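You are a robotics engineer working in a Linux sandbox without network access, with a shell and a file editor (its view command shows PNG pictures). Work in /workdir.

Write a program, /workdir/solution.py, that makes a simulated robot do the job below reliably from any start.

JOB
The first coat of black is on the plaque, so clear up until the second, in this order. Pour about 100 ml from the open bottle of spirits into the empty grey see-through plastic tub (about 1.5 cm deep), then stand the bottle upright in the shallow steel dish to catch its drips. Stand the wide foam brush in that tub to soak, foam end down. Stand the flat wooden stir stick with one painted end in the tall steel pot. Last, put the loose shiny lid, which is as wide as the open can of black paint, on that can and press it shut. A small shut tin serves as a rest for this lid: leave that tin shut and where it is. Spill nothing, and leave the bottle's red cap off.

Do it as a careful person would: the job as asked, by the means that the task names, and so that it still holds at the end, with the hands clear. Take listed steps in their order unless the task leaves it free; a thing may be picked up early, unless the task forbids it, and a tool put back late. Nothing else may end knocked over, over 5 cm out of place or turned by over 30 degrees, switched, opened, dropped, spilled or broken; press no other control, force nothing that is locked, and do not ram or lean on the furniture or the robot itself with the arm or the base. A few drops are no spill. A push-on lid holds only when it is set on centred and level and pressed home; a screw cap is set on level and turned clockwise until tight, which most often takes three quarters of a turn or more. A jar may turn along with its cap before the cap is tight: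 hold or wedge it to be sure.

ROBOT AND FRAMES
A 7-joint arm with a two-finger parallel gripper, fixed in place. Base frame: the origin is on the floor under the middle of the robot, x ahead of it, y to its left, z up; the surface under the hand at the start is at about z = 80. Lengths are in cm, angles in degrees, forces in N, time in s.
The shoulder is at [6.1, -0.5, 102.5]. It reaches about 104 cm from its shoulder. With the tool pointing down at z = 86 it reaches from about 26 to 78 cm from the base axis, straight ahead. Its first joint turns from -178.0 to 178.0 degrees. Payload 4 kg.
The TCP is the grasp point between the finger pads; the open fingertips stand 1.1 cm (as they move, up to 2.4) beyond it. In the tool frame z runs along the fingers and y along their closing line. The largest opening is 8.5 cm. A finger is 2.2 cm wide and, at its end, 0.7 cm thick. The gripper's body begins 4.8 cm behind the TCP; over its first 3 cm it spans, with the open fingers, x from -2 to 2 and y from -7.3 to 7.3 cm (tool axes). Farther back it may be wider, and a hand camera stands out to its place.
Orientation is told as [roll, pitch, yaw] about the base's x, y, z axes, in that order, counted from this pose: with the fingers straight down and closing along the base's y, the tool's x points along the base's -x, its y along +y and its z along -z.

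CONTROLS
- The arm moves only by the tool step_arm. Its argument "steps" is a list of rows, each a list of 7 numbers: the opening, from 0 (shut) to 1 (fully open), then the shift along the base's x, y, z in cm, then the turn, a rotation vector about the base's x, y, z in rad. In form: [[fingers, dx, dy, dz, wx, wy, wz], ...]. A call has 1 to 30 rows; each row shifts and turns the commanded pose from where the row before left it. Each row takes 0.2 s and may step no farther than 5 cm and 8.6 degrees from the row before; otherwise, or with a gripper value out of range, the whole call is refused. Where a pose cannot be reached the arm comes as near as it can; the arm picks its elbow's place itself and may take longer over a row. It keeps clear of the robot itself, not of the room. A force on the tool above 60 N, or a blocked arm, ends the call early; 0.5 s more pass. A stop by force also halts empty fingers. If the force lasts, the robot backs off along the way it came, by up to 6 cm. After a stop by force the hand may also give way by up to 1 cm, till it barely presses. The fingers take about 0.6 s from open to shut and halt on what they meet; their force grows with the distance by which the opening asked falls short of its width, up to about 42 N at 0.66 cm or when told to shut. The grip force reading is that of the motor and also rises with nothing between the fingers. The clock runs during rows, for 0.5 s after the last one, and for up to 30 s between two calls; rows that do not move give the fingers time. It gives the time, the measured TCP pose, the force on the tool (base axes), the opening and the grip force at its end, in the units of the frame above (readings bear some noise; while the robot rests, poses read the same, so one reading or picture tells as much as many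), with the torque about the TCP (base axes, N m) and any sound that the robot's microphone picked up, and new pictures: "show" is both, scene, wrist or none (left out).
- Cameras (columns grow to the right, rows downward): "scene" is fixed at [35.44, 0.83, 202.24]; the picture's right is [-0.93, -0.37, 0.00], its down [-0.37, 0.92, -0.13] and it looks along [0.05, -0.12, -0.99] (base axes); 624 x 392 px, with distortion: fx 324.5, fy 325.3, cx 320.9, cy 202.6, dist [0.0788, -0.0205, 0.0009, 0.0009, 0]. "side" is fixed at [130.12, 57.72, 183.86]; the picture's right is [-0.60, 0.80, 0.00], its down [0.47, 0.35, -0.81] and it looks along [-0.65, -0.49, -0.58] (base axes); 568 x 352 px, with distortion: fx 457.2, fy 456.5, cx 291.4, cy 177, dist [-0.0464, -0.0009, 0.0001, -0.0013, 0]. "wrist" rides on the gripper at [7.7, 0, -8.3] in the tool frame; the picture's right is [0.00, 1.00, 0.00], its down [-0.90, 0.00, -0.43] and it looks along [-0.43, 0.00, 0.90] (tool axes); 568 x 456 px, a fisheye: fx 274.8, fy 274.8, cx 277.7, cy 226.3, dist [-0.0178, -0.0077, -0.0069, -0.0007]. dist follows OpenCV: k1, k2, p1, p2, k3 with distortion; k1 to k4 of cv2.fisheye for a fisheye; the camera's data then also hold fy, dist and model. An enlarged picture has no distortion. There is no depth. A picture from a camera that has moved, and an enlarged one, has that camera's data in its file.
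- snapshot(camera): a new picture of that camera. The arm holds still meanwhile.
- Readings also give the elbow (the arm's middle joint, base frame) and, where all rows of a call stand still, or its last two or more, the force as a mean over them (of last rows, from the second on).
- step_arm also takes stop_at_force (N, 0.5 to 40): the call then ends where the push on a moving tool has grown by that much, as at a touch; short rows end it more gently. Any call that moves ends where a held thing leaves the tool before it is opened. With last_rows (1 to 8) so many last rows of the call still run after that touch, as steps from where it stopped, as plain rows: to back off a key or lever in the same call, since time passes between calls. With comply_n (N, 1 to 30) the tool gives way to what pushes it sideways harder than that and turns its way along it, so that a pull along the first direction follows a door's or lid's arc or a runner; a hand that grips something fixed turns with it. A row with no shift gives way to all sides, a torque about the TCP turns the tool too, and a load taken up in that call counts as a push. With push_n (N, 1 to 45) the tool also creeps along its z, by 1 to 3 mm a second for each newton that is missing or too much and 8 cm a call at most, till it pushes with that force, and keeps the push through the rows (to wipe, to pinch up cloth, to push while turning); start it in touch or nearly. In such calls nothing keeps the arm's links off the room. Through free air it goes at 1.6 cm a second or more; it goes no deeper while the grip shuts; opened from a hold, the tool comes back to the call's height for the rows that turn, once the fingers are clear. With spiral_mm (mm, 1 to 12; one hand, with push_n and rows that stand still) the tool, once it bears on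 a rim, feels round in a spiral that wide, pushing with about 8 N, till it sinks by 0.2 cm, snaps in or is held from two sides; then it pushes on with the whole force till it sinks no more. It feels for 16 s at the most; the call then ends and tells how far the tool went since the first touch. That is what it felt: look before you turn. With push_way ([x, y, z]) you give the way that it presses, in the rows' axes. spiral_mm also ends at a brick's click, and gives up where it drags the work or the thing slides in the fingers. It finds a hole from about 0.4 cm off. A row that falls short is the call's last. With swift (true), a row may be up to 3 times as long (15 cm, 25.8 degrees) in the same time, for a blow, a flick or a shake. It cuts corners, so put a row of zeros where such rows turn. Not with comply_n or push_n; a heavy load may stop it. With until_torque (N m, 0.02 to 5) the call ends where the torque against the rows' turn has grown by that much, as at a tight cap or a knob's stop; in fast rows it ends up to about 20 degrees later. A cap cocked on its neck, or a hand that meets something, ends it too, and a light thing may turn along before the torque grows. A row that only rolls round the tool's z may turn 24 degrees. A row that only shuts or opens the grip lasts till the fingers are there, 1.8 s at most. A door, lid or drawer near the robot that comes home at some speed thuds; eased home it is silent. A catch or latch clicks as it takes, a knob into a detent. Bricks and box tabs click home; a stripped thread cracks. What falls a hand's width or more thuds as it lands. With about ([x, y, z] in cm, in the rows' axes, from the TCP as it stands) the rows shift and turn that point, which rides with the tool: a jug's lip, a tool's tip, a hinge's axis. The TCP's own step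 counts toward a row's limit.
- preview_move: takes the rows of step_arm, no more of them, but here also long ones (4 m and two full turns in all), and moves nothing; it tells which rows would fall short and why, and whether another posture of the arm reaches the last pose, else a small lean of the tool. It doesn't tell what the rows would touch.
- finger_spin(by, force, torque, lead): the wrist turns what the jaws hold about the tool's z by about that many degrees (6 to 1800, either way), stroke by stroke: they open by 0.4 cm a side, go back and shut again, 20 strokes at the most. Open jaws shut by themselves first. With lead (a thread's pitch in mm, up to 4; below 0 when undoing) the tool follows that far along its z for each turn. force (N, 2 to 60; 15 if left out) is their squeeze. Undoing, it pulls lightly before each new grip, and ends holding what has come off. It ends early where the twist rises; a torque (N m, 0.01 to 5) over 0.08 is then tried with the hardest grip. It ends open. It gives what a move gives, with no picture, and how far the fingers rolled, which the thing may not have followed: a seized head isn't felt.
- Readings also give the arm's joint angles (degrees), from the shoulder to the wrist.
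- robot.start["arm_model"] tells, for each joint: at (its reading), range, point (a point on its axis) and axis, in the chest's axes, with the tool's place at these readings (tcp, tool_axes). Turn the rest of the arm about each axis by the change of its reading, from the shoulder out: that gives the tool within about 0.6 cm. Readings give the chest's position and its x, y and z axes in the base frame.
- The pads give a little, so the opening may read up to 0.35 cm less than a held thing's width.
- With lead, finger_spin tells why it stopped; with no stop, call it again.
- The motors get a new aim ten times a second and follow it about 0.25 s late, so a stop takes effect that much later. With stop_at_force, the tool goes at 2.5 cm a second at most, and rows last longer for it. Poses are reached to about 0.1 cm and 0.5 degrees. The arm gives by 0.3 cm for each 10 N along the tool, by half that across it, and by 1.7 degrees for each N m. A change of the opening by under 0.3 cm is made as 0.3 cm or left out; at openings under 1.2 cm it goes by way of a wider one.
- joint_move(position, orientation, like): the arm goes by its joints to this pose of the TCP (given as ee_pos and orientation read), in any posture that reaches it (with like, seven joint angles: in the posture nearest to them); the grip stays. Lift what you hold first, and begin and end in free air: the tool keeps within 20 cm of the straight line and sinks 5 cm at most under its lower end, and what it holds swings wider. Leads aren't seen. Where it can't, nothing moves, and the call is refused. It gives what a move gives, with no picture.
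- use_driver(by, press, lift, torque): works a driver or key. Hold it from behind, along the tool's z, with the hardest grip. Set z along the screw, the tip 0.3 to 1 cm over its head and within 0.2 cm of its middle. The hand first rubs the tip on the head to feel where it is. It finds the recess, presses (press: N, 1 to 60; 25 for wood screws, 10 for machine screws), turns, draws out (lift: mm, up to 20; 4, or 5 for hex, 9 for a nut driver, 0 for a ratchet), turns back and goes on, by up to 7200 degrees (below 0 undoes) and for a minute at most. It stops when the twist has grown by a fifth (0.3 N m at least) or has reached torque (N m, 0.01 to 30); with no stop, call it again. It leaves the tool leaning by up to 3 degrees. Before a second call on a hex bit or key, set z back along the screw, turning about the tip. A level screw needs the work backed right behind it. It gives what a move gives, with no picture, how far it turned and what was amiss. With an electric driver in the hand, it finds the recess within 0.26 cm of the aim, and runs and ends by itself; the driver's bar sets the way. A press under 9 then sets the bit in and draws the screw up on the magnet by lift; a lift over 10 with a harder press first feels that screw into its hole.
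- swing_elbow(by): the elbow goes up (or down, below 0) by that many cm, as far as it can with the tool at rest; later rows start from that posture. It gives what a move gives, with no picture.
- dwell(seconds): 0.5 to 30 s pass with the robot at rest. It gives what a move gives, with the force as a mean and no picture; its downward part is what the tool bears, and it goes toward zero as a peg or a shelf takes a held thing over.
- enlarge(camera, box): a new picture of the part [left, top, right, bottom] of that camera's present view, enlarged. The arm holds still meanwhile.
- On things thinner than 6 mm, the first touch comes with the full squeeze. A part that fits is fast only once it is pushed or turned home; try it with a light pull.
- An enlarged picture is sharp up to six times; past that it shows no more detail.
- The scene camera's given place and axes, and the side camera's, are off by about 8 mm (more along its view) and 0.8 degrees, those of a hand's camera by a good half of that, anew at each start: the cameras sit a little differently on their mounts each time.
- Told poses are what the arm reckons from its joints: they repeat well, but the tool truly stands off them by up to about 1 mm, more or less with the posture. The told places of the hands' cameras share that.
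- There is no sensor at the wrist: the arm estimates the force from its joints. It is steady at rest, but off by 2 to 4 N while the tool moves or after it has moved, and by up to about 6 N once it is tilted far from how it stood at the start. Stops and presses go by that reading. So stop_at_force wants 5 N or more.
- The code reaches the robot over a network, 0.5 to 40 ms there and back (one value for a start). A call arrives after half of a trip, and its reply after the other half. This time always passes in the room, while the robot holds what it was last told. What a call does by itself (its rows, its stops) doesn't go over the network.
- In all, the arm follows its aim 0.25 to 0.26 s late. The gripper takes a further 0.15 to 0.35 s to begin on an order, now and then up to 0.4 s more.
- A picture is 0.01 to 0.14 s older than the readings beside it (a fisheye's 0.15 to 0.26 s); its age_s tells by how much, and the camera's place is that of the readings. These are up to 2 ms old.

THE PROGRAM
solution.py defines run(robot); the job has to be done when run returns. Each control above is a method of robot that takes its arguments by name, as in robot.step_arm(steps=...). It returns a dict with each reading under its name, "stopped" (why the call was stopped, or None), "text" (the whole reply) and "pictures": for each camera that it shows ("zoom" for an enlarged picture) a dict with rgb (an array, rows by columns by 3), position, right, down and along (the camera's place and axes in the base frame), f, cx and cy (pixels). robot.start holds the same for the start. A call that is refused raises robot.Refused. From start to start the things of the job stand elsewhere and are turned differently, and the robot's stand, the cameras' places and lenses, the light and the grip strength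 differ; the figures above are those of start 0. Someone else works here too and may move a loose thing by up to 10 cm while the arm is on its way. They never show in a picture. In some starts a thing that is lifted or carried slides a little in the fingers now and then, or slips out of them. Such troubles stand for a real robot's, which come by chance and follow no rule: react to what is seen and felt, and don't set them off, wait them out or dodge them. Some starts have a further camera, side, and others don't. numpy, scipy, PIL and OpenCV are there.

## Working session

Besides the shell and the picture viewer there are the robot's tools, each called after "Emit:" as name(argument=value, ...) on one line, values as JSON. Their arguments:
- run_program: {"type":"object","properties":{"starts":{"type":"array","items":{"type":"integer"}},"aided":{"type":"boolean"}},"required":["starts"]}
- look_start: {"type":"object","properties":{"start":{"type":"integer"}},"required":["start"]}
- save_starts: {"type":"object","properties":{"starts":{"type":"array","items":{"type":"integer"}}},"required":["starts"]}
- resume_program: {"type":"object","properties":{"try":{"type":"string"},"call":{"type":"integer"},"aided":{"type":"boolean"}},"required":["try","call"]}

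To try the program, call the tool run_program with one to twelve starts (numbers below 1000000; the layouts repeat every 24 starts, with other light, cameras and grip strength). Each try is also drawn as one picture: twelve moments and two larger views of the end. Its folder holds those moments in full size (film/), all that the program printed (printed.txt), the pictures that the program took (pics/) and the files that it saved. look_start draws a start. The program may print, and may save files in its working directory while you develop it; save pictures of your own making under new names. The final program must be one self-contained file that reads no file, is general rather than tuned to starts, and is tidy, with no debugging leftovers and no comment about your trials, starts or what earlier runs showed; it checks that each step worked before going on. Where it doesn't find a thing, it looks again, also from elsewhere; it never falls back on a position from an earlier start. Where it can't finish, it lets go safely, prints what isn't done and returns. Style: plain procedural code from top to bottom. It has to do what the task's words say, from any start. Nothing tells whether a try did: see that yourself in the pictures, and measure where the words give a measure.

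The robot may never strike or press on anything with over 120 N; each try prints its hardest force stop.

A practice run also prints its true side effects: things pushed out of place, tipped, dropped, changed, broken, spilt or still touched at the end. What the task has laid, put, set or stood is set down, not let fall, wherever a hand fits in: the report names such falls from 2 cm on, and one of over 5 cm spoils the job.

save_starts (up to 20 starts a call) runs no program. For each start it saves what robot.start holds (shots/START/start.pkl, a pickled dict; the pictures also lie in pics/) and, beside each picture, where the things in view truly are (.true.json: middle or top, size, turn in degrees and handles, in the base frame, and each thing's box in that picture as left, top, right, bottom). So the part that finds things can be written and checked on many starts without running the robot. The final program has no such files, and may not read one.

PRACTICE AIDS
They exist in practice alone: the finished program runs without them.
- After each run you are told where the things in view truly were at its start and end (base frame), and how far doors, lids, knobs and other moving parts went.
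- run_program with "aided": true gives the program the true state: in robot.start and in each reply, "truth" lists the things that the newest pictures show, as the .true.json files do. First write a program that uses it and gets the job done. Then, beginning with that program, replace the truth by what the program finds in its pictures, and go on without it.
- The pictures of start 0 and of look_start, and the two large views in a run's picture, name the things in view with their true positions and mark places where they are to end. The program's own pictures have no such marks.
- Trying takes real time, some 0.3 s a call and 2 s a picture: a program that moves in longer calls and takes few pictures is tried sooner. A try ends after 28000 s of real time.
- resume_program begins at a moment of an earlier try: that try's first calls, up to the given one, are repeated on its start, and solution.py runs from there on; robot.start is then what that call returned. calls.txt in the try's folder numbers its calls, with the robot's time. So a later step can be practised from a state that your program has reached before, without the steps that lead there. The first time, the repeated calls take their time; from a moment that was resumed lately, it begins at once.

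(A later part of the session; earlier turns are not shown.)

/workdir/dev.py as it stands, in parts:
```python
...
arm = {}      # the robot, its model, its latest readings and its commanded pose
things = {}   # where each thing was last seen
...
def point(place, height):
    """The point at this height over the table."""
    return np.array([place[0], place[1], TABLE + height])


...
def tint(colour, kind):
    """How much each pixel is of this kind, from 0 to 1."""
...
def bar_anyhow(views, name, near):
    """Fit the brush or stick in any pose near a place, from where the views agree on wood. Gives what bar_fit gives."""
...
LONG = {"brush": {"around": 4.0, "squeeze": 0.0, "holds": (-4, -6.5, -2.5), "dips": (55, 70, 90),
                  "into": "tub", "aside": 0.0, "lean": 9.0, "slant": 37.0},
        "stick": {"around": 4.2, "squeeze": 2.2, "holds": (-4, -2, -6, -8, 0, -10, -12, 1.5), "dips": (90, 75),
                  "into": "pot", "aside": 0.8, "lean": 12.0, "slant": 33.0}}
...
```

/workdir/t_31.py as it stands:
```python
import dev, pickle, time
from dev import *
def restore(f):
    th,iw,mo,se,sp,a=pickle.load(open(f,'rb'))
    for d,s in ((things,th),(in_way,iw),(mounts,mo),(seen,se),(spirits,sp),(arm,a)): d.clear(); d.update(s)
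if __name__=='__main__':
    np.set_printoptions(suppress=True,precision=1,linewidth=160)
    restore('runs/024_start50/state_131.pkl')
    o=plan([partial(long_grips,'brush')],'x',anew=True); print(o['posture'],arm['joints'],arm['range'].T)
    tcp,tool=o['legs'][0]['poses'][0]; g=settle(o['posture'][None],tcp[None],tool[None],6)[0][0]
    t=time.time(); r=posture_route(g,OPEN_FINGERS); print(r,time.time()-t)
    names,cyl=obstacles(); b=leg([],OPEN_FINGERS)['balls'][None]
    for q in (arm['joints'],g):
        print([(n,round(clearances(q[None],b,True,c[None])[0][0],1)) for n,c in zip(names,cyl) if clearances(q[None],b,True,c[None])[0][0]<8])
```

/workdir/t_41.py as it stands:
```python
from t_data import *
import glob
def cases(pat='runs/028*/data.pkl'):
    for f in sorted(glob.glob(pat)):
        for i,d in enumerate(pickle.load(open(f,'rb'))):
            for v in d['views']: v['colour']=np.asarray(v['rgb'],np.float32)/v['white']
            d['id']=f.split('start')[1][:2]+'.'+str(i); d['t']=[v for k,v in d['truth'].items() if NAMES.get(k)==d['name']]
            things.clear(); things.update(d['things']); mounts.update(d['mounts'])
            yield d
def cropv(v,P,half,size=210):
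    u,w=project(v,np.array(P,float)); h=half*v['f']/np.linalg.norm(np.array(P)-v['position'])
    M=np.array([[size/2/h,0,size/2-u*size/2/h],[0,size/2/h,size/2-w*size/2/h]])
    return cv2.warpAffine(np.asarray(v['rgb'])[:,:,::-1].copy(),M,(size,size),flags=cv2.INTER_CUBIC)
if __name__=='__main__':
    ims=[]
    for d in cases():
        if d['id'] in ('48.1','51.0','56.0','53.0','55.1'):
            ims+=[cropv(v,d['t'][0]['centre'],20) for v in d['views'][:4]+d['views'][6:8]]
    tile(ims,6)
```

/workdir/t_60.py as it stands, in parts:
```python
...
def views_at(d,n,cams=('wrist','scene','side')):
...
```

```bash
cd /workdir; cat > t_68.py <<'E'
from t_60 import *
from t_41 import cropv
rows=[]
for d,st,ns,P in (('runs/033_start136',238,(235,243,248,254,258,261),[5.8,-42,93.1]),('runs/033_start143',255,(252,259),[5,-54.4,93.2])):
    restore(f'{d}/state_{st}.pkl'); ims=[]
    for n in ns:
        for v in views_at(d,n):
            if len(ims)<8: ims.append(np.vstack([cropv(v,P,20,220),cropv(dict(v,rgb=np.dstack([tint(v['colour'],'pale wood')*255*v['clear'],tint(v['colour'],'pale wood')*255,80*(1-v['clear'])]).astype(np.uint8)),P,20,220)]))
    while len(ims)<8: ims.append(ims[0]*0)
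    rows.append(np.hstack(ims))
cv2.imwrite('/tmp/m.png',np.vstack(rows))
E
python t_68.py
```

```text
(no output)
```

View /tmp/m.png

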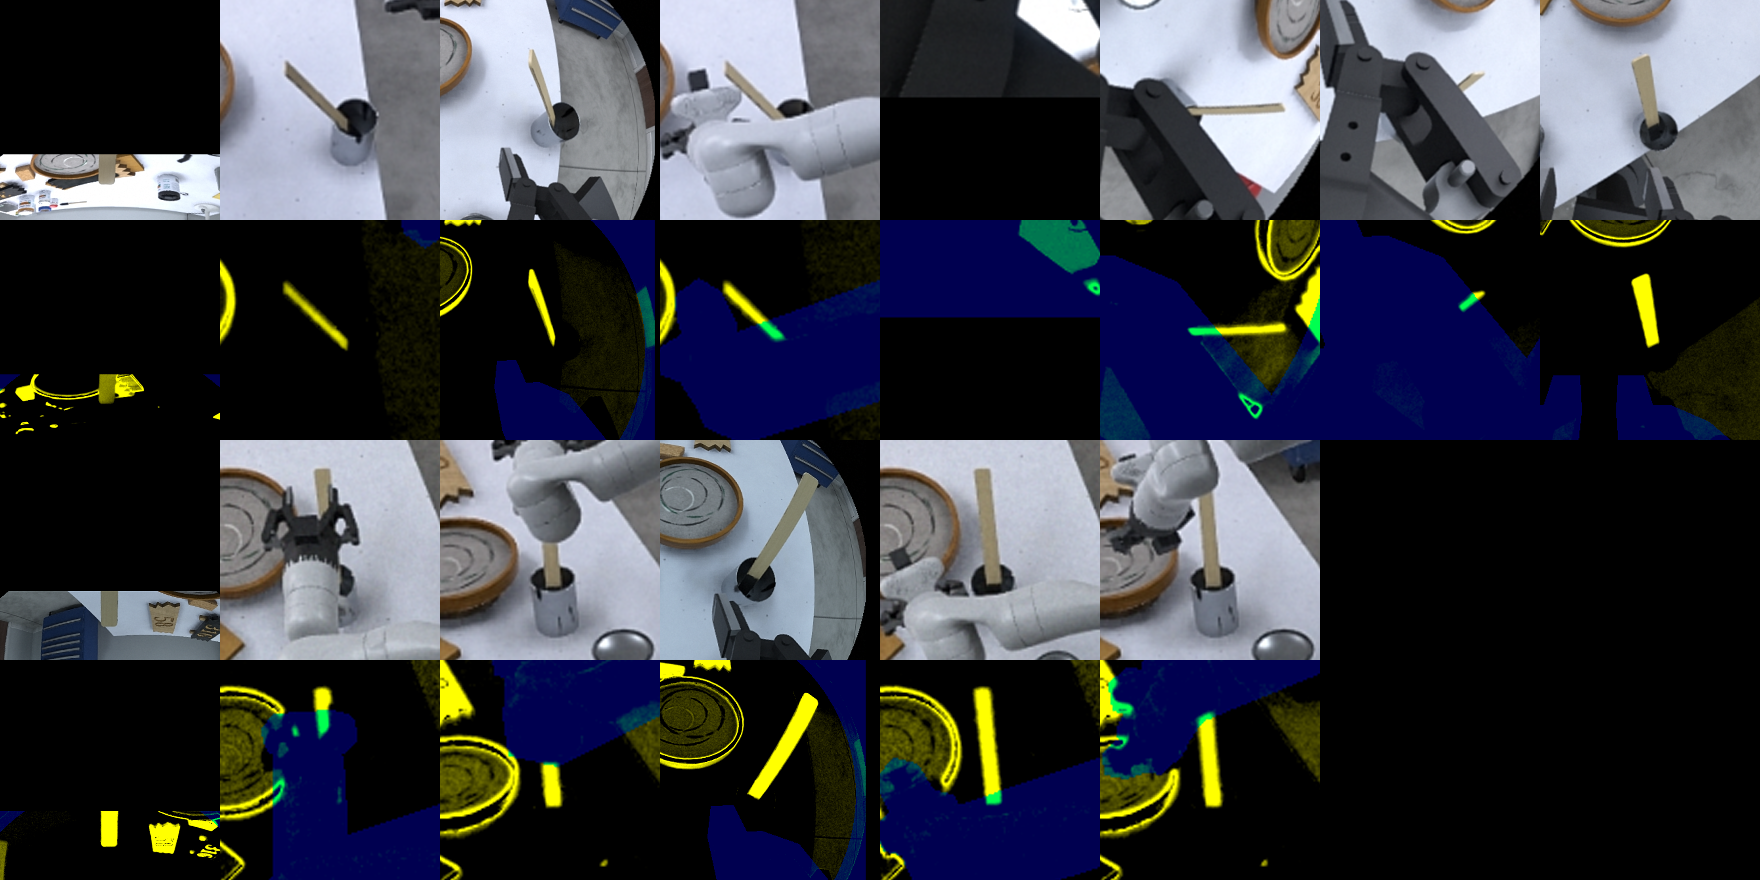

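```bash
cd /workdir; grep -n "^rests\|peeked" runs/033_start148/out.txt runs/033_start135/out.txt | cut -c1-130 | grep 148; ls runs/033_start148/pics | grep png | awk -F_ '$1>150 && $1<200' | tr '\n' ' ' | sed 's/.png//g; s/_wrist/w/g; s/_scene/c/g; s/_side/s/g'; ls runs/033_start148/*.pkl runs/033_start135/*.pkl| tr '\n' ' ' | sed 's/runs.033_start1...//g'
cat > t_70.py <<'E'
from t_60 import *
import t_41
MAN=[('032_start135',230,'stick',[(261,),(261,267),(293,),(293,302),(297,),(380,392)],[15.9,-67.6,89.1],132,[16.5,-65.6]),
('032_start135',441,'stick',[(470,),(507,),(507,516),(507,516,530,533,536,539,543)],[17.8,-65.5,87.2],120,[16.5,-65.6]),
('033_start150',159,'brush',[(184,),(184,190),(184,190,195,198,202,205,209),(213,),(272,278),(272,278,283,286,289)],[37.8,-38.1,81.1],132,[40.1,-37.3]),
('033_start136',238,'stick',[(235,),(235,243),(235,243,248,251,254,258,261)],[5.8,-42,93.1],131,[5.4,-41.2]),
('033_start143',255,'stick',[(252,),(252,259),(252,259,265,268,271,275,279)],[5,-54.4,93.2],28,[5.8,-54]),
]
def allcases():
    for d,st,name,sets,c,yaw,near in MAN:
        d='runs/'+d; restore(f'{d}/state_{st}.pkl'); arm['held']=None; L=[]
        for ns in sets:
            V=[]
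            for n in ns:
                try: V+=views_at(d,n,('wrist','scene','side'))
                except FileNotFoundError: pass
            L.append(V)
        yield d[5:],name,L,np.array(c),yaw,np.array([*near,80.])
    for d in t_41.cases():
        if d['t'] and d['t'][0]['centre'][2]>70:
            t=d['t'][0]; V=d['views']
            yield d['id'],d['name'],[V[:2],V[:3],[V[k] for k in (0,1,3)],V],np.array(t['centre']),t['yaw'],point(things[LONG[d['name']]['into']],0)
if __name__=='__main__':
    part=int(sys.argv[1]); 
    for i,(id,name,L,c,yaw,near) in enumerate(allcases()):
        if i%2!=part: continue
        out=f'{id} {name} z{c[2]-80:.0f} '; t0=time.time()
        for V in L:
            s,m,a=rest_of(V,name,near) if 'rest_of' in globals() else bar_anyhow(V,name,near)
            e=0 if m is None else np.linalg.norm(m-c)
            out+='| none ' if m is None else f"|{len(V)}: {s:.2f}"+(f' BAD{e:.0f}' if e>1.5 else '')
        print(out,f'{time.time()-t0:.0f}s',flush=True)
E
(python t_70.py 0 > /tmp/a0 2>&1 & python t_70.py 1 > /tmp/a1 2>&1; wait); sort /tmp/a0 /tmp/a1 > /tmp/base.txt; grep "BAD\|start\|rror" /tmp/base.txt
```

```text
runs/033_start148/out.txt:61:peeked [ 60.24 -27.34  84.75]
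runs/033_start148/out.txt:72:rests brush 0.29 [ 38.63 -49.92  96.35] [ 0.77  0.57 -0.28] [ 60.22 -27.43] 3
runs/033_start148/out.txt:74:peeked [ 42.4 -36.2  90. ]
runs/033_start148/out.txt:75:rests brush 0.82 [ 40.5  -36.99  81.09] [0.92 0.38 0.06] [ 60.22 -27.43] 6
runs/033_start148/out.txt:82:rests brush 0.62 [ 60.33 -29.53  92.19] [-0.01  0.1  -0.99] [ 60.24 -27.43] 3
runs/033_start148/out.txt:88:rests stick 0.74 [ 23.13 -48.01  80.46] [-0.96  0.27  0.  ] [  1.39 -39.52] 3
runs/033_start148/out.txt:95:rests stick 0.77 [  5.72 -41.78  93.08] [-0.47  0.23 -0.85] [  1.37 -39.52] 3
151w 152c 153s 158w 159c 160s 167w 168c 169s 171w 172c 173s 182w 183c 184s 187w 188c 189s 198w 199c holds.pkl state_157.pkl state_177.pkl state_19.pkl state_250.pkl state_319.pkl state_359.pkl state_399.pkl holds.pkl state_130.pkl state_150.pkl state_174.pkl state_19.pkl state_221.pkl state_247.pkl state_289.pkl state_333.pkl 032_start135 stick z7 |3: 0.41|3: 0.37|6: 0.39|11: 0.41 7s
032_start135 stick z9 |3: 0.55|6: 0.54|3: 0.45|6: 0.45|3: 0.42|6: 0.44 8s
033_start136 stick z13 |2: 0.19 BAD21|4: 0.31|9: 0.39 4s
033_start143 stick z13 |3: 0.74 BAD10|6: 0.04 BAD11|11: 0.80 4s
033_start150 brush z1 |2: 0.66 BAD16|4: 0.57 BAD34|9: 0.59|2: 0.43 BAD33|4: 0.29 BAD32|7: 0.04 BAD20 6s
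48.2 stick z13 |2: 0.13 BAD15|3: 0.27|3: 0.64|11: 0.54 5s
51.0 brush z12 |2: 0.74 BAD3|3: 0.73|3: 0.74|11: 0.62 5s
51.1 brush z12 |2: 0.66 BAD4|3: 0.60|3: 0.68|11: 0.59 5s
52.2 stick z0 |2: 0.11 BAD24|3: 0.75|3: 0.86|11: 0.79 5s
52.3 stick z13 |2: 0.26 BAD12|3: 0.63|3: 0.85|11: 0.70 5s
53.0 brush z1 |2: 0.78 BAD6|3: 0.40 BAD6|3: 0.31 BAD21|11: 0.63 5s
53.1 stick z0 |2: 0.28 BAD19|3: 0.62|3: 0.86|11: 0.64 6s
53.2 stick z0 |2: 0.35 BAD30|3: 0.62|3: 0.81|11: 0.65 5s
53.3 stick z13 |2: 0.47 BAD14|3: 0.70|3: 0.87|11: 0.73 6s
54.1 brush z1 |2: 0.36 BAD36|3: 0.56|3: 0.23 BAD31|11: 0.52 6s
54.3 stick z0 |2: 0.27 BAD21|3: 0.69|3: 0.80|11: 0.67 5s
55.1 brush z1 |2: 0.54 BAD25|3: 0.39|3: 0.55 BAD25|11: 0.43 5s
55.2 stick z0 |2: 0.59 BAD11|3: 0.77|3: 0.85|11: 0.73 6s
56.2 stick z0 |2: 0.77 BAD2|3: 0.69|3: 0.67|11: 0.59 5s
56.3 stick z0 |2: 0.18 BAD35|3: 0.51|3: 0.45 BAD30|11: 0.52 5s
```

```bash
cd /workdir && ls && wc -l src/*.py && cat mk.sh
```

```text
cal.pkl
cal2.pkl
core.py
dev.py
dump.py
dump2.py
ed.py
fake.py
mk.sh
mm.py
mont.py
pics
runs
shots
solution.py
src
src_027
start0
sum.sh
sum2.sh
t_1.py
t_10.py
t_11.py
t_12.py
t_13.py
t_14.py
t_15.py
t_16.py
t_2.py
t_20.py
t_21.py
t_22.py
t_23.py
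t_24.py
t_3.py
t_30.py
t_31.py
t_4.py
t_40.py
t_41.py
t_42.py
t_5.py
t_50.py
t_51.py
t_52.py
t_6.py
t_60.py
t_61.py
t_62.py
t_63.py
t_64.py
t_65.py
t_66.py
t_67.py
t_68.py
t_7.py
t_70.py
t_8.py
t_9.py
t_data.py
t_level.py
t_m.py
t_plan.py
t_tr.py
why.py
   122 src/a_head.py
   326 src/b_arm.py
   103 src/c_1cam.py
    93 src/c_2round.py
   148 src/c_3find.py
   167 src/c_4long.py
    43 src/c_5held.py
    61 src/d_bottle.py
    76 src/d_lid.py
   140 src/d_stand.py
    19 src/e1.py
    27 src/e10.py
    19 src/e11.py
    35 src/e12.py
    14 src/e13.py
    25 src/e14.py
    15 src/e15.py
     6 src/e16.py
    31 src/e17.py
    25 src/e18.py
    21 src/e19.py
    29 src/e2.py
    14 src/e3.py
    33 src/e4.py
    23 src/e5.py
    30 src/e6.py
    18 src/e7.py
    22 src/e8.py
    19 src/e9.py
   218 src/f_1look.py
   475 src/f_2steps.py
    96 src/x_base.py
    99 src/x_dev.py
  2592 total
cd /workdir; cat src/a_head.py src/b_arm.py $(ls src/c_*.py 2>/dev/null) src/d_bottle.py src/d_stand.py src/d_lid.py $(ls src/f_*.py 2>/dev/null) > core.py; cat core.py src/x_dev.py > dev.py
[ -n "$1" ] && cat dev.py $@ > solution.py; true
```

```bash
cd /workdir && cat src/a_head.py src/b_arm.py src/c_1cam.py
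```

```text
"""Clear up the painting bench: pour spirits, put away bottle, brush and stick, shut the can.

Lengths are in cm and angles in degrees, in the robot's base frame. A pose is (position, axes).
"""
import warnings
from functools import partial

import cv2
import numpy as np
from scipy import ndimage, optimize
from scipy.sparse import csgraph
from scipy.spatial.transform import Rotation

TABLE = 80.0
UP = np.array([0.0, 0.0, 1.0])
TOOL_DOWN = np.diag([-1.0, 1.0, -1.0])
WRIST_BACK = 31.0   # from the TCP to the wrist's middle

# Radius and height of the room that each round thing takes up.
BULK = {"bottle": (3.9, 24.3), "tub": (5.0, 9.5), "dish": (7.5, 4.1), "pot": (4.0, 10.5),
        "can": (5.6, 10.9), "lid": (5.3, 8.2), "tin": (3.6, 7.5), "cap": (1.8, 2.2)}
# The robot's own column and the pole of its stand: x, y, radius, top.
STAND = [(6.0, 0.0, 6.5, 109.0), (-4.6, 17.0, 4.0, 250.0)]

arm = {}      # the robot, its model, its latest readings and its commanded pose
things = {}   # where each thing was last seen
in_way = {}   # further upright cylinders (x, y, radius, top) to keep clear of


class Trouble(Exception):
    """A step cannot go on as planned."""


class NoWay(Trouble):
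    """The arm has no clear way to do something."""


# ---------------------------------------------------------------- geometry

def unit(vector):
    return np.asarray(vector, float) / np.linalg.norm(vector)


def level(heading):
    """The level unit vector with this heading."""
    return np.array([np.cos(np.radians(heading)), np.sin(np.radians(heading)), 0.0])


def heading_of(vector):
    return float(np.degrees(np.arctan2(vector[1], vector[0])))


def wrapped(angle):
    return (angle + 180.0) % 360.0 - 180.0


def point(place, height):
    """The point at this height over the table."""
    return np.array([place[0], place[1], TABLE + height])


def apart(a, b):
    """The level distance between two places."""
    return float(np.hypot(a[0] - b[0], a[1] - b[1]))


def turn(axis, angle):
    return cv2.Rodrigues(unit(axis) * np.radians(angle))[0]


def turn_between(axes, goal):
    """The rotation vector (rad) that takes one set of axes to another."""
    return cv2.Rodrigues(goal @ axes.T)[0].ravel()


def aimed(heading, dip, roll=0.0):
    """Tool axes that point along a heading and dip below level; at roll 0 the camera is on top."""
    ahead, d = level(heading), np.radians(dip)
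    z = ahead * np.cos(d) - UP * np.sin(d)
    x = ahead * np.sin(d) + UP * np.cos(d)
    return np.column_stack([x, np.cross(z, x), z]) @ turn(UP, roll)


def shifted(pose, shift):
    return pose[0] + shift, pose[1]


def backed(pose, distance):
    return shifted(pose, -distance * pose[1][:, 2])


def bearing(place):
    """The heading from the shoulder to a place."""
    return heading_of(np.asarray(place[:2]) - arm["shoulder"][:2])


def line(start, end, cm=4.0, degrees=10.0):
    """Poses along the straight way to the end, without the start."""
    shift, spin = end[0] - start[0], turn_between(start[1], end[1])
    count = int(max(np.linalg.norm(shift) / cm, np.degrees(np.linalg.norm(spin)) / degrees)) + 1
    return [(start[0] + shift * f, cv2.Rodrigues(spin * f)[0] @ start[1])
            for f in np.arange(1, count + 1) / count]


def arc(start, end):
    """Poses on which the wrist goes round the robot's column to the end, without the start."""
    wrists = [backed(pose, WRIST_BACK)[0] - arm["shoulder"] for pose in (start, end)]
    swing = wrapped(heading_of(wrists[1]) - heading_of(wrists[0]))
    unswing = turn(UP, -swing)
    goal = unswing @ wrists[1]
    spin = turn_between(start[1], unswing @ end[1])
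    count = int(max(np.linalg.norm(goal - wrists[0]) / 4, abs(swing) / 6,
                    np.degrees(np.linalg.norm(spin)) / 10)) + 1
    poses = []
    for f in np.arange(1, count + 1) / count:
        about = turn(UP, swing * f)
        axes = about @ cv2.Rodrigues(spin * f)[0] @ start[1]
        tcp = arm["shoulder"] + about @ (wrists[0] + (goal - wrists[0]) * f) + WRIST_BACK * axes[:, 2]
        tcp[2] = start[0][2] + (end[0][2] - start[0][2]) * f
        poses.append((tcp, axes))
    return poses


# ---------------------------------------------------------------- the arm's model and route planning

# Balls (x, y, z, radius) that cover the hand and its camera, in the tool frame.
HAND = np.array([(0, 4.4, -6.5, 1.9), (0, -4.4, -6.5, 1.9), (0, 0, -8.8, 4.0), (0, 0, -13, 4.2),
                 (7.8, 0, -9.5, 2.4), (4.8, 2.6, -15.5, 2.7), (4.8, -2.6, -15.5, 2.7),
                 (0, 0, -18, 4.6), (0, 0, -22.5, 4.6), (0, 0, -27, 4.6), (0, 0, -31, 5.6)], float)
OPEN_FINGERS = np.array([(0, side * y, z, r) for side in (-1, 1)
                         for y, z, r in ((4.9, 0, 1.3), (5.6, -3.5, 1.7), (5.7, -7.5, 1.7))], float)
SHUT_FINGERS = np.array([(0, 0, 0.6, 1.8), (0, 1.8, -2.8, 1.8), (0, -1.8, -2.8, 1.8)], float)
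MOST_BALLS = 13
RAISED = np.array([0, 0, 0, 65, 0, 0, 0.0])   # shoulder and elbow angles that hold the wrist high


def chain(joints, model=None):
    """For rows of joint angles: the TCPs, the tool axes, and a point and the axis of each joint."""
    model = model or arm["model"]
    axes, origin = np.tile(np.eye(3), (len(joints), 1, 1)), np.zeros((len(joints), 3))
    points, hinges = [], []
    for hinge, at, angle in zip(model["axis"], model["point"], np.radians(joints).T):
        points.append(axes @ at + origin)
        hinges.append(axes @ hinge)
        cross = np.cross(np.eye(3), hinge)
        local = (np.eye(3) + np.sin(angle)[:, None, None] * cross
                 + (1 - np.cos(angle))[:, None, None] * (cross @ cross))
        axes = axes @ local
        origin = points[-1] - axes @ at
    return axes @ model["tcp"] + origin, axes @ model["tool"], np.stack(points, 1), np.stack(hinges, 1)


def load_model(start):
    """Restate the given arm model in the base frame, with all joints at zero."""
    given, chest = start["arm_model"], np.array(start["chest position"])
    model = {"axis": [unit(a) for a in given["axis"]], "point": np.array(given["point"]) + chest,
             "tcp": np.array(given["tcp"]) + chest,
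             "tool": Rotation.from_matrix(np.array(given["tool_axes"]).T).as_matrix()}
    tcp, tool, points, hinges = (part[0] for part in chain(-np.array([given["at"]]), model))
    arm["model"] = {"axis": hinges, "point": points, "tcp": tcp, "tool": tool}
    arm["range"] = np.array(given["range"], float)
    arm["shoulder"] = np.array([points[0, 0], points[0, 1], points[1, 2]])


def settle(joints, tcps, tools, rounds):
    """Move the joints to the poses by the least turns, as the arm does; also gives the miss in cm."""
    for _ in range(rounds):
        tcp, tool, points, hinges = chain(joints)
        twist = 0.5 * np.cross(tool, tools, axis=1).sum(2)
        miss = np.concatenate([(tcps - tcp) / 30, twist], 1)
        rates = np.concatenate([np.cross(hinges, tcp[:, None] - points) / 30, hinges], 2)
        weights = np.linalg.solve(rates.transpose(0, 2, 1) @ rates + 1e-3 * np.eye(6), miss[..., None])
        joints = joints + np.degrees(np.clip((rates @ weights)[..., 0], -0.5, 0.5))
    return joints, 30 * np.linalg.norm(miss, axis=1)


def postures(pose):
    """The two elbow-up postures for a pose, one for each bend of the wrist."""
    points = arm["model"]["point"]
    upper, fore = points[3, 2] - points[1, 2], points[5, 2] - points[3, 2]
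    wrist = backed(pose, WRIST_BACK)[0] - arm["shoulder"]
    reach = np.clip(np.linalg.norm(wrist), upper - fore + 1, upper + fore - 1)
    elbow = np.arccos((reach ** 2 - upper ** 2 - fore ** 2) / (2 * upper * fore))
    lean = (np.arctan2(np.hypot(*wrist[:2]), wrist[2])
            - np.arctan2(fore * np.sin(elbow), upper + fore * np.cos(elbow)))
    first = [heading_of(wrist), np.degrees(lean), 0.0, np.degrees(elbow)]
    rest = (turn(UP, first[0]) @ turn([0, 1, 0], first[1] + first[3])).T @ pose[1] @ arm["model"]["tool"].T
    a, b, c = euler(rest, "ZYZ")
    return [np.array(first + [-a, b, -c]), np.array(first + [wrapped(180 - a), -b, wrapped(180 - c)])]


def euler(matrix, order):
    with warnings.catch_warnings():
        warnings.simplefilter("ignore")
        return Rotation.from_matrix(matrix).as_euler(order, degrees=True)


def obstacles():
    """The names and the cylinders (x, y, radius, top) of all that stands about."""
    found = [("table", (0.0, 0.0, 500.0, TABLE))] + [("stand", part) for part in STAND]
    found += [(name, (*things[name][:2], radius, TABLE + height))
              for name, (radius, height) in BULK.items() if name in things]
    found += [(name, part) for name, parts in in_way.items() for part in parts]
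    return [name for name, _ in found], np.array([part for _, part in found], float)


def leg(poses, balls, touching=()):
    """A part of a route: its poses, the balls of the fingers and their load, and what may be touched."""
    padding = np.tile([0.0, 0.0, 0.0, -99.0], (MOST_BALLS - len(balls), 1))
    return {"poses": poses, "balls": np.vstack([HAND, balls, padding]), "touching": touching}


def clearances(joints, balls, counted, cylinders):
    """For rows of joint angles: the room left to the obstacles that count, and the arm's height over the table."""
    tcp, tool, points, _ = chain(joints)
    links = [points[:, 3] + f * (points[:, 5] - points[:, 3]) for f in (0.0, 0.2, 0.4, 0.6, 0.8)]
    links.append(0.7 * points[:, 3] + 0.3 * points[:, 1])
    centres = np.concatenate([tcp[:, None] + balls[..., :3] @ tool.transpose(0, 2, 1), np.stack(links, 1)], 1)
    radii = np.concatenate([balls[..., 3], np.tile([7.5, 6.5, 5.5, 5.5, 5.5, 6.5], (len(joints), 1))], 1)
    aside = np.hypot(centres[..., :1] - cylinders[:, 0], centres[..., 1:2] - cylinders[:, 1]) - cylinders[:, 2]
    above = centres[..., 2:] - cylinders[:, 3]
    room = (np.hypot(np.maximum(aside, 0), np.maximum(above, 0)) - radii[..., None]).min(1)
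    height = centres[..., 2] - radii - TABLE
    height[:, len(HAND):len(HAND) + MOST_BALLS] = 99.0
    return np.where(counted, room, 99.0).min(1), height.min(1)


def rehearse(starts, routes):
    """Follow each route from its posture in the model. Gives the last postures and a cost for each."""
    names, cylinders = obstacles()
    steps = []
    for route in routes:
        steps.append([])
        for part in route:
            counted = [name not in part["touching"] for name in names]
            steps[-1] += [(*pose, part["balls"], counted) for pose in part["poses"]]
    joints = np.array(starts, float)
    room, height, slack = (np.full(len(routes), 99.0) for _ in range(3))
    jump, miss, travel = (np.zeros(len(routes)) for _ in range(3))
    for index in range(max(map(len, steps))):
        on = np.array([k for k, route in enumerate(steps) if index < len(route)])
        tcps, tools, balls, counted = (np.array(part) for part in zip(*(steps[k][index] for k in on)))
        moved, missed = settle(joints[on], tcps, tools, 4)
        change = np.abs(moved - joints[on]).max(1)
        free = np.minimum(moved - arm["range"][:, 0], arm["range"][:, 1] - moved) * [1, 1, 1, 1.5, 0.7, 1, 0.7]
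        near, low = clearances(moved, balls, counted, cylinders)
        joints[on] = moved
        room[on], height[on] = np.minimum(room[on], near), np.minimum(height[on], low)
        slack[on] = np.minimum(slack[on], np.minimum(free.min(1), moved[:, 3] - 12))
        jump[on], miss[on] = np.maximum(jump[on], change), np.maximum(miss[on], missed)
        travel[on] += change
    cost = (8 * np.exp(-room / 1.5) + 2 * np.exp(-height / 1.5) + 8 * np.exp(-slack.clip(0) / 6)
            + (jump / 25) ** 2 + travel / 400)
    cost[(room < 0.3) | (height < 0.3) | (slack < 2) | (miss > 0.3) | (jump > 50)] = np.inf
    return joints, cost


def plan(stages, what, held=None, anew=False, beam=12):
    """Choose the option of the first stage from which all stages go best.

    A stage takes the pose where it begins and what is held there. It gives options, each with its
    "legs", perhaps a "cost" and what is "held" after it. With anew, the arm is free to take the
    first pose in any posture.
    """
    states = [{"cost": 0.0, "joints": arm["joints"], "pose": arm["aim"], "held": held, "first": None}]
    for number, stage in enumerate(stages):
        trials = [(state, dict(option, index=index, start=state["pose"]), state["joints"]) for state in states
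                  for index, option in enumerate(stage(state["pose"], state["held"]))]
        if anew and number == 0:
            trials = [(state, option, joints) for state, option, _ in trials
                      for joints in postures(option["legs"][0]["poses"][0])]
        if not trials:
            raise NoWay(f"no way to {what}")
        ends, costs = rehearse([trial[2] for trial in trials], [trial[1]["legs"] for trial in trials])
        costs += [np.abs(joints - state["joints"]).sum() / 600 for state, _, joints in trials]
        states = [{"cost": state["cost"] + option.get("cost", 0.0) + cost, "joints": end,
                   "pose": option["legs"][-1]["poses"][-1], "held": option.get("held", state["held"]),
                   "first": state["first"] or dict(option, posture=joints)}
                  for (state, option, joints), end, cost in zip(trials, ends, costs) if np.isfinite(cost)]
        states = sorted(states, key=lambda state: state["cost"])[:beam]
        if not states:
            raise NoWay(f"no clear way to {what}")
    return dict(states[0]["first"], total=states[0]["cost"])


# ---------------------------------------------------------------- moving

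def noted(reply):
    """Keep the readings of a reply."""
    arm["reply"] = reply
    arm["joints"] = np.array(reply["joint angles"], float)
    arm["pose"] = (np.array(reply["ee_pos"], float),
                   Rotation.from_euler("xyz", reply["orientation"], degrees=True).as_matrix() @ TOOL_DOWN)
    return reply


def off_aim():
    """Whether the tool stands clearly off its commanded pose."""
    return (np.linalg.norm(arm["pose"][0] - arm["aim"][0]) > 0.8
            or np.linalg.norm(turn_between(arm["pose"][1], arm["aim"][1])) > np.radians(3))


def move(poses, cm=3.5, degrees=7.0, **options):
    """Go through the poses. Gives True if a touch that was asked for ended the move."""
    marks = [arm["aim"]]
    for pose in poses:
        marks += line(marks[-1], pose, cm, degrees)
    for first in range(0, len(marks) - 1, 30):
        part = marks[first:first + 31]
        rows = [[arm["opening"], *(b[0] - a[0]).tolist(), *turn_between(a[1], b[1]).tolist()]
                for a, b in zip(part, part[1:])]
        reply = noted(arm["robot"].step_arm(steps=rows, **options))
        arm["aim"] = part[-1]
        if reply["stopped"] or off_aim():
            arm["aim"] = arm["pose"]
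            if reply["stopped"] and "stop_at_force" in options:
                return True
            raise Trouble(f"a move ended early ({reply['stopped'] or 'out of reach'})")
    return False


def reach(pose, cm=1.5):
    """Go to a pose in free air, then take out what the arm stands off it."""
    move([pose], cm)
    arm["aim"] = arm["pose"]
    move([pose])


def ease_off(shift):
    """Leave a touch by a short shift, and count from where the arm then stands."""
    rows = [[arm["opening"], *(shift / 2).tolist(), 0.0, 0.0, 0.0]] * 2
    noted(arm["robot"].step_arm(steps=rows))
    arm["aim"] = arm["pose"]


def lower(pose, beyond, force=5.0):
    """Go down to a pose and a little beyond, till something is touched. Gives how far above it that was."""
    for _ in range(3):
        before = arm["aim"][0][2]
        touched = move([shifted(pose, -beyond * UP)], cm=0.5 if before > pose[0][2] + 2 else 0.2, stop_at_force=force)
        if not touched or arm["aim"][0][2] < pose[0][2] + 0.6 or arm["aim"][0][2] > before - 0.4:
            break
    return arm["pose"][0][2] - pose[0][2]


def follow(legs, **options):
    return move([pose for part in legs for pose in part["poses"]], **options)


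def set_fingers(gap, rows=4):
    """Ask for this gap (cm) and give the gap that the fingers reach."""
    arm["opening"] = float(np.clip(gap / 8.5, 0.0, 1.0))
    return noted(arm["robot"].step_arm(steps=[[arm["opening"]] + [0.0] * 6] * rows))["finger_gap"]


def posture_route(goal, balls):
    """The postures by which the arm best gets to the goal: directly, raised on the way, or by detours."""
    ends, (cylinders, balls) = np.array([arm["joints"], goal]), (obstacles()[1], leg([], balls)["balls"])

    def freedom(path):
        return clearances(path, np.tile(balls, (len(path), 1, 1)), True, cylinders)[0]

    tcp, tool, _, _ = chain(ends)
    marks = [ends]
    for rise in (5, 10, 15, 20):
        marks.append(settle(marks[-1], tcp + rise * UP, tool, 4)[0])
    marks = np.vstack(marks[::2]).clip(*(arm["range"] + [2, -2]).T)
    marks[:2] = ends
    raising = (RAISED - marks) * [0, 1, 0, 1, 0, 0, 0]
    marks = np.vstack([marks, marks + 0.4 * raising, (marks + raising)[:2]])
    chance = np.random.default_rng(0)
    for _ in range(4):
        needed = np.concatenate([np.minimum(freedom(ends) - 0.2, 1.0), np.ones(len(marks) - 2)])
        costs = np.zeros((len(marks), len(marks)))
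        for i, j in zip(*np.triu_indices(len(marks), 1)):
            path = np.linspace(marks[i], marks[j], int(np.abs(marks[j] - marks[i]).max() / 3) + 2)
            free = freedom(path)
            if free.min() >= min(needed[i], needed[j]):
                costs[i, j] = 8 + len(path) + 60 * np.exp(-free / 2).sum()
        before = csgraph.dijkstra(costs, directed=False, indices=1, return_predecessors=True)[1]
        if before[0] >= 0:
            route = [before[0]]
            while route[-1] != 1:
                route.append(before[route[-1]])
            return marks[route]
        detours = chance.normal(chance.choice(marks, 200), [25, 12, 5, 15, 30, 25, 40])
        detours = detours.clip(*(arm["range"] + [8, -8]).T)
        marks = np.vstack([marks, detours[(freedom(detours) > 4) & (detours[:, 3] > 20)][:16]])
    raise Trouble("no clear way for a change of posture")


def joint_step(joints):
    """Go by the joints to a posture nearby. Gives False if the arm refuses it."""
    tcp, tool = (part[0] for part in chain(joints[None])[:2])
    try:
        reply = noted(arm["robot"].joint_move(position=tcp.tolist(), like=joints.tolist(),
                                              orientation=euler(tool @ TOOL_DOWN, "xyz").tolist()))
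    except arm["robot"].Refused:
        return False
    arm["aim"] = tcp, tool
    if reply["stopped"] or off_aim():
        arm["aim"] = arm["pose"]
        raise Trouble(f"a change of posture ended early ({reply['stopped']})")
    return True


def travel(goal, balls=OPEN_FINGERS):
    """Go to a posture in steps short enough to keep to the planned route."""
    start = arm["joints"]
    for mark in posture_route(goal, balls):
        done, stride = 0.0, 1 / (int((np.abs(mark - start) * [1, 1, 1, 1, 1, 1, 0.4]).max() / 55) + 1)
        while done < 0.999:
            shares = [min(1.0, done + factor * stride) for factor in (1, 1.4, 0.6, 1.9, 0.3, 2.5)]
            done = next((share for share in shares if joint_step(start + share * (mark - start))), None)
            if done is None:
                raise Trouble("the arm refuses a change of posture")
        start = mark


def begin(option, balls=OPEN_FINGERS):
    """Take the first pose of a planned option, in the planned posture."""
    tcp, tool = option["legs"][0]["poses"][0]
    travel(settle(option["posture"][None], tcp[None], tool[None], 6)[0][0], balls)


def renewed(option, stage, held=None):
    """The same option of a stage, for where the things are now known to be."""
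    return {**option, **stage(option["start"], held)[option["index"]]}


def weight(seconds):
    """The mean downward force on the resting tool."""
    return -noted(arm["robot"].dwell(seconds=seconds))["mean force"][2]


def ways_up(start, _, touching=(), balls=OPEN_FINGERS):
    """Options to bring the empty hand up and away from where it has worked."""
    return [{"cost": back / 20 + (14 - rise) / 8,
             "legs": [leg(line(start, shifted(backed(start, back), rise * UP)), balls, touching)]}
            for back in (0, 4) for rise in (6, 10, 14)]


def carried(start, end, rise):
    """Poses that carry a thing round to the end, this much above the higher of the two."""
    height = max(start[0][2], end[0][2]) + rise - TABLE
    raised, over = (point(start[0], height), start[1]), (point(end[0], height), end[1])
    return line(start, raised) + arc(raised, over) + line(over, end)



# ---------------------------------------------------------------- cameras

# How each camera truly sits on its mount: a shift (cm) and a turn (rad) in its own axes.
mounts = {camera: np.zeros(6) for camera in ("wrist", "scene", "side")}
WRIST_CAMERA = np.array([7.7, 0.0, -8.3])
CORNERS = np.array([(x, y, z) for x in (-1, 1) for y in (-1, 1) for z in (-1, 1)], float)
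BALL = 1.1 * np.vstack([CORNERS / np.sqrt(3), np.eye(3), -np.eye(3)])


def project(view, points, mount=None):
    """The pixels at which a view shows these points; those out of its field lie far outside it."""
    mount = mounts[view["camera"]] if mount is None else mount
    local = ((points - view["position"]) @ view["axes"].T - mount[:3]) @ cv2.Rodrigues(mount[3:])[0]
    x, y, z = np.moveaxis(local, -1, 0)
    k, aside = view.get("dist"), np.hypot(x, y) + 1e-9
    angle = np.arctan2(aside, z)
    if view.get("model") == "fisheye":
        scale = angle * np.polyval([*k[::-1], 1.0], angle ** 2) / aside
        x, y = x * scale, y * scale
    else:
        x, y = x / np.maximum(z, 1e-3), y / np.maximum(z, 1e-3)
        if k is not None:
            r2 = np.minimum(x * x + y * y, 2.0)
            scale = np.polyval([k[4], k[1], k[0], 1.0], r2)
            x, y = (x * scale + 2 * k[2] * x * y + k[3] * (r2 + 2 * x * x),
                    y * scale + 2 * k[3] * x * y + k[2] * (r2 + 2 * y * y))
    pixels = np.stack([view["cx"] + view["f"] * x, view["cy"] + view.get("fy", view["f"]) * y], -1)
    return np.where((angle < 1.45)[..., None], pixels.clip(-5e3, 5e3), -1e4)


def finger_reach(gap):
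    """How far the fingertips stand beyond the TCP at this gap."""
    return 2.4 - 5.7 + np.sqrt(5.7 ** 2 - (min(gap, 8.5) / 2 - 0.63) ** 2)


def robot_parts(camera):
    """Sets of points whose hulls cover the parts of the robot that this camera may have in view."""
    tcp, tool = arm["pose"]
    if camera == "wrist":
        half, tip = arm["reply"]["finger_gap"] / 2, finger_reach(arm["reply"]["finger_gap"])
        boxes = [[(0, 0, -9.0, 2.4, 4.2, 2.7)]]
        for side in (-1, 1):
            knuckle = (0, side * (half + 1.8), tip - 5.7, 1.9, 1.5, 0.9)
            boxes += [[(0, side * (half + 0.55), tip - 2.2, 1.3, 0.75, 2.4)],
                      [(0, side * (half + 1.0), tip - 3.6, 1.3, 1.2, 0.9), knuckle],
                      [knuckle, (0, side * 3.8, -8.5, 2.0, 3.0, 0.9)]]
        return [tcp + np.vstack([CORNERS * box[3:] + box[:3] for box in part]) @ tool.T for part in boxes]
    points = chain(arm["joints"][None])[2][0]
    links = [(points[1], points[3], 6.0), (points[3], points[5], 5.5), (points[5], tcp - 8 * tool[:, 2], 5.0),
             (tcp + tool @ [0, -4, -3], tcp + tool @ [0, 4, -3], 2.8),
             (tcp + tool @ [7, 0, -10], tcp + tool @ [4, 0, -16], 3.5)]
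    links += [(point((x, y), 10), np.array([x, y, min(top, 170.0)]), radius) for x, y, radius, top in STAND]
    return [np.vstack([end + BALL * radius for end in ends]) for *ends, radius in links]


def masked(view, parts):
    """The view without what these sets of points cover."""
    clear = view["clear"].copy()
    for part in parts:
        pixels = project(view, part)
        pixels = pixels[pixels[:, 0] > -1e4].astype(np.int32)
        if len(pixels) > 2:
            cv2.fillConvexPoly(clear, cv2.convexHull(pixels), 0.0)
    return dict(view, clear=clear)


def as_view(picture, camera, white=None):
    """A picture with its colours as shares of the table's white, and a mask of where the room shows."""
    rgb = np.asarray(picture["rgb"], np.float32)
    view = dict(picture, camera=camera, position=np.array(picture["position"], float),
                axes=np.array([picture[key] for key in ("right", "down", "along")], float),
                clear=np.ones(rgb.shape[:2], np.float32))
    if camera == "wrist":
        view["position"] = arm["pose"][0] + arm["pose"][1] @ WRIST_CAMERA
    if view.get("model") == "fisheye":
        rows, columns = np.indices(rgb.shape[:2])
        view["clear"][np.hypot(columns - view["cx"], rows - view["cy"]) > view["f"]] = 0
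    view = masked(view, robot_parts(camera))
    if white is None:
        shown = rgb[view["clear"] > 0]
        palest = shown.min(1)
        white = np.median(shown[palest >= np.percentile(palest, 80)], 0)
    return dict(view, white=white, colour=rgb / white)


def sampled(view, points):
    """The colours that a view shows at a grid of points, and whether it shows each of them."""
    pixels = project(view, points).astype(np.float32)
    return (cv2.remap(view["colour"], pixels, None, cv2.INTER_CUBIC, borderMode=cv2.BORDER_REPLICATE).clip(0),
            cv2.remap(view["clear"], pixels, None, cv2.INTER_LINEAR) > 0.99)


def plane(middle, half, step, height):
    """A square grid of points at a height over the table; x grows with the column, y with the row."""
    offsets = step * np.arange(-round(half / step), round(half / step) + 1)
    return point(middle, height) + np.stack([*np.meshgrid(offsets, offsets), 0 * np.outer(offsets, offsets)], -1)


def ring(place, radius, height, count=72):
    angles = np.linspace(0, 2 * np.pi, count, endpoint=False)
    return point(place, height) + radius * np.stack([np.cos(angles), np.sin(angles), 0 * angles], -1)
```

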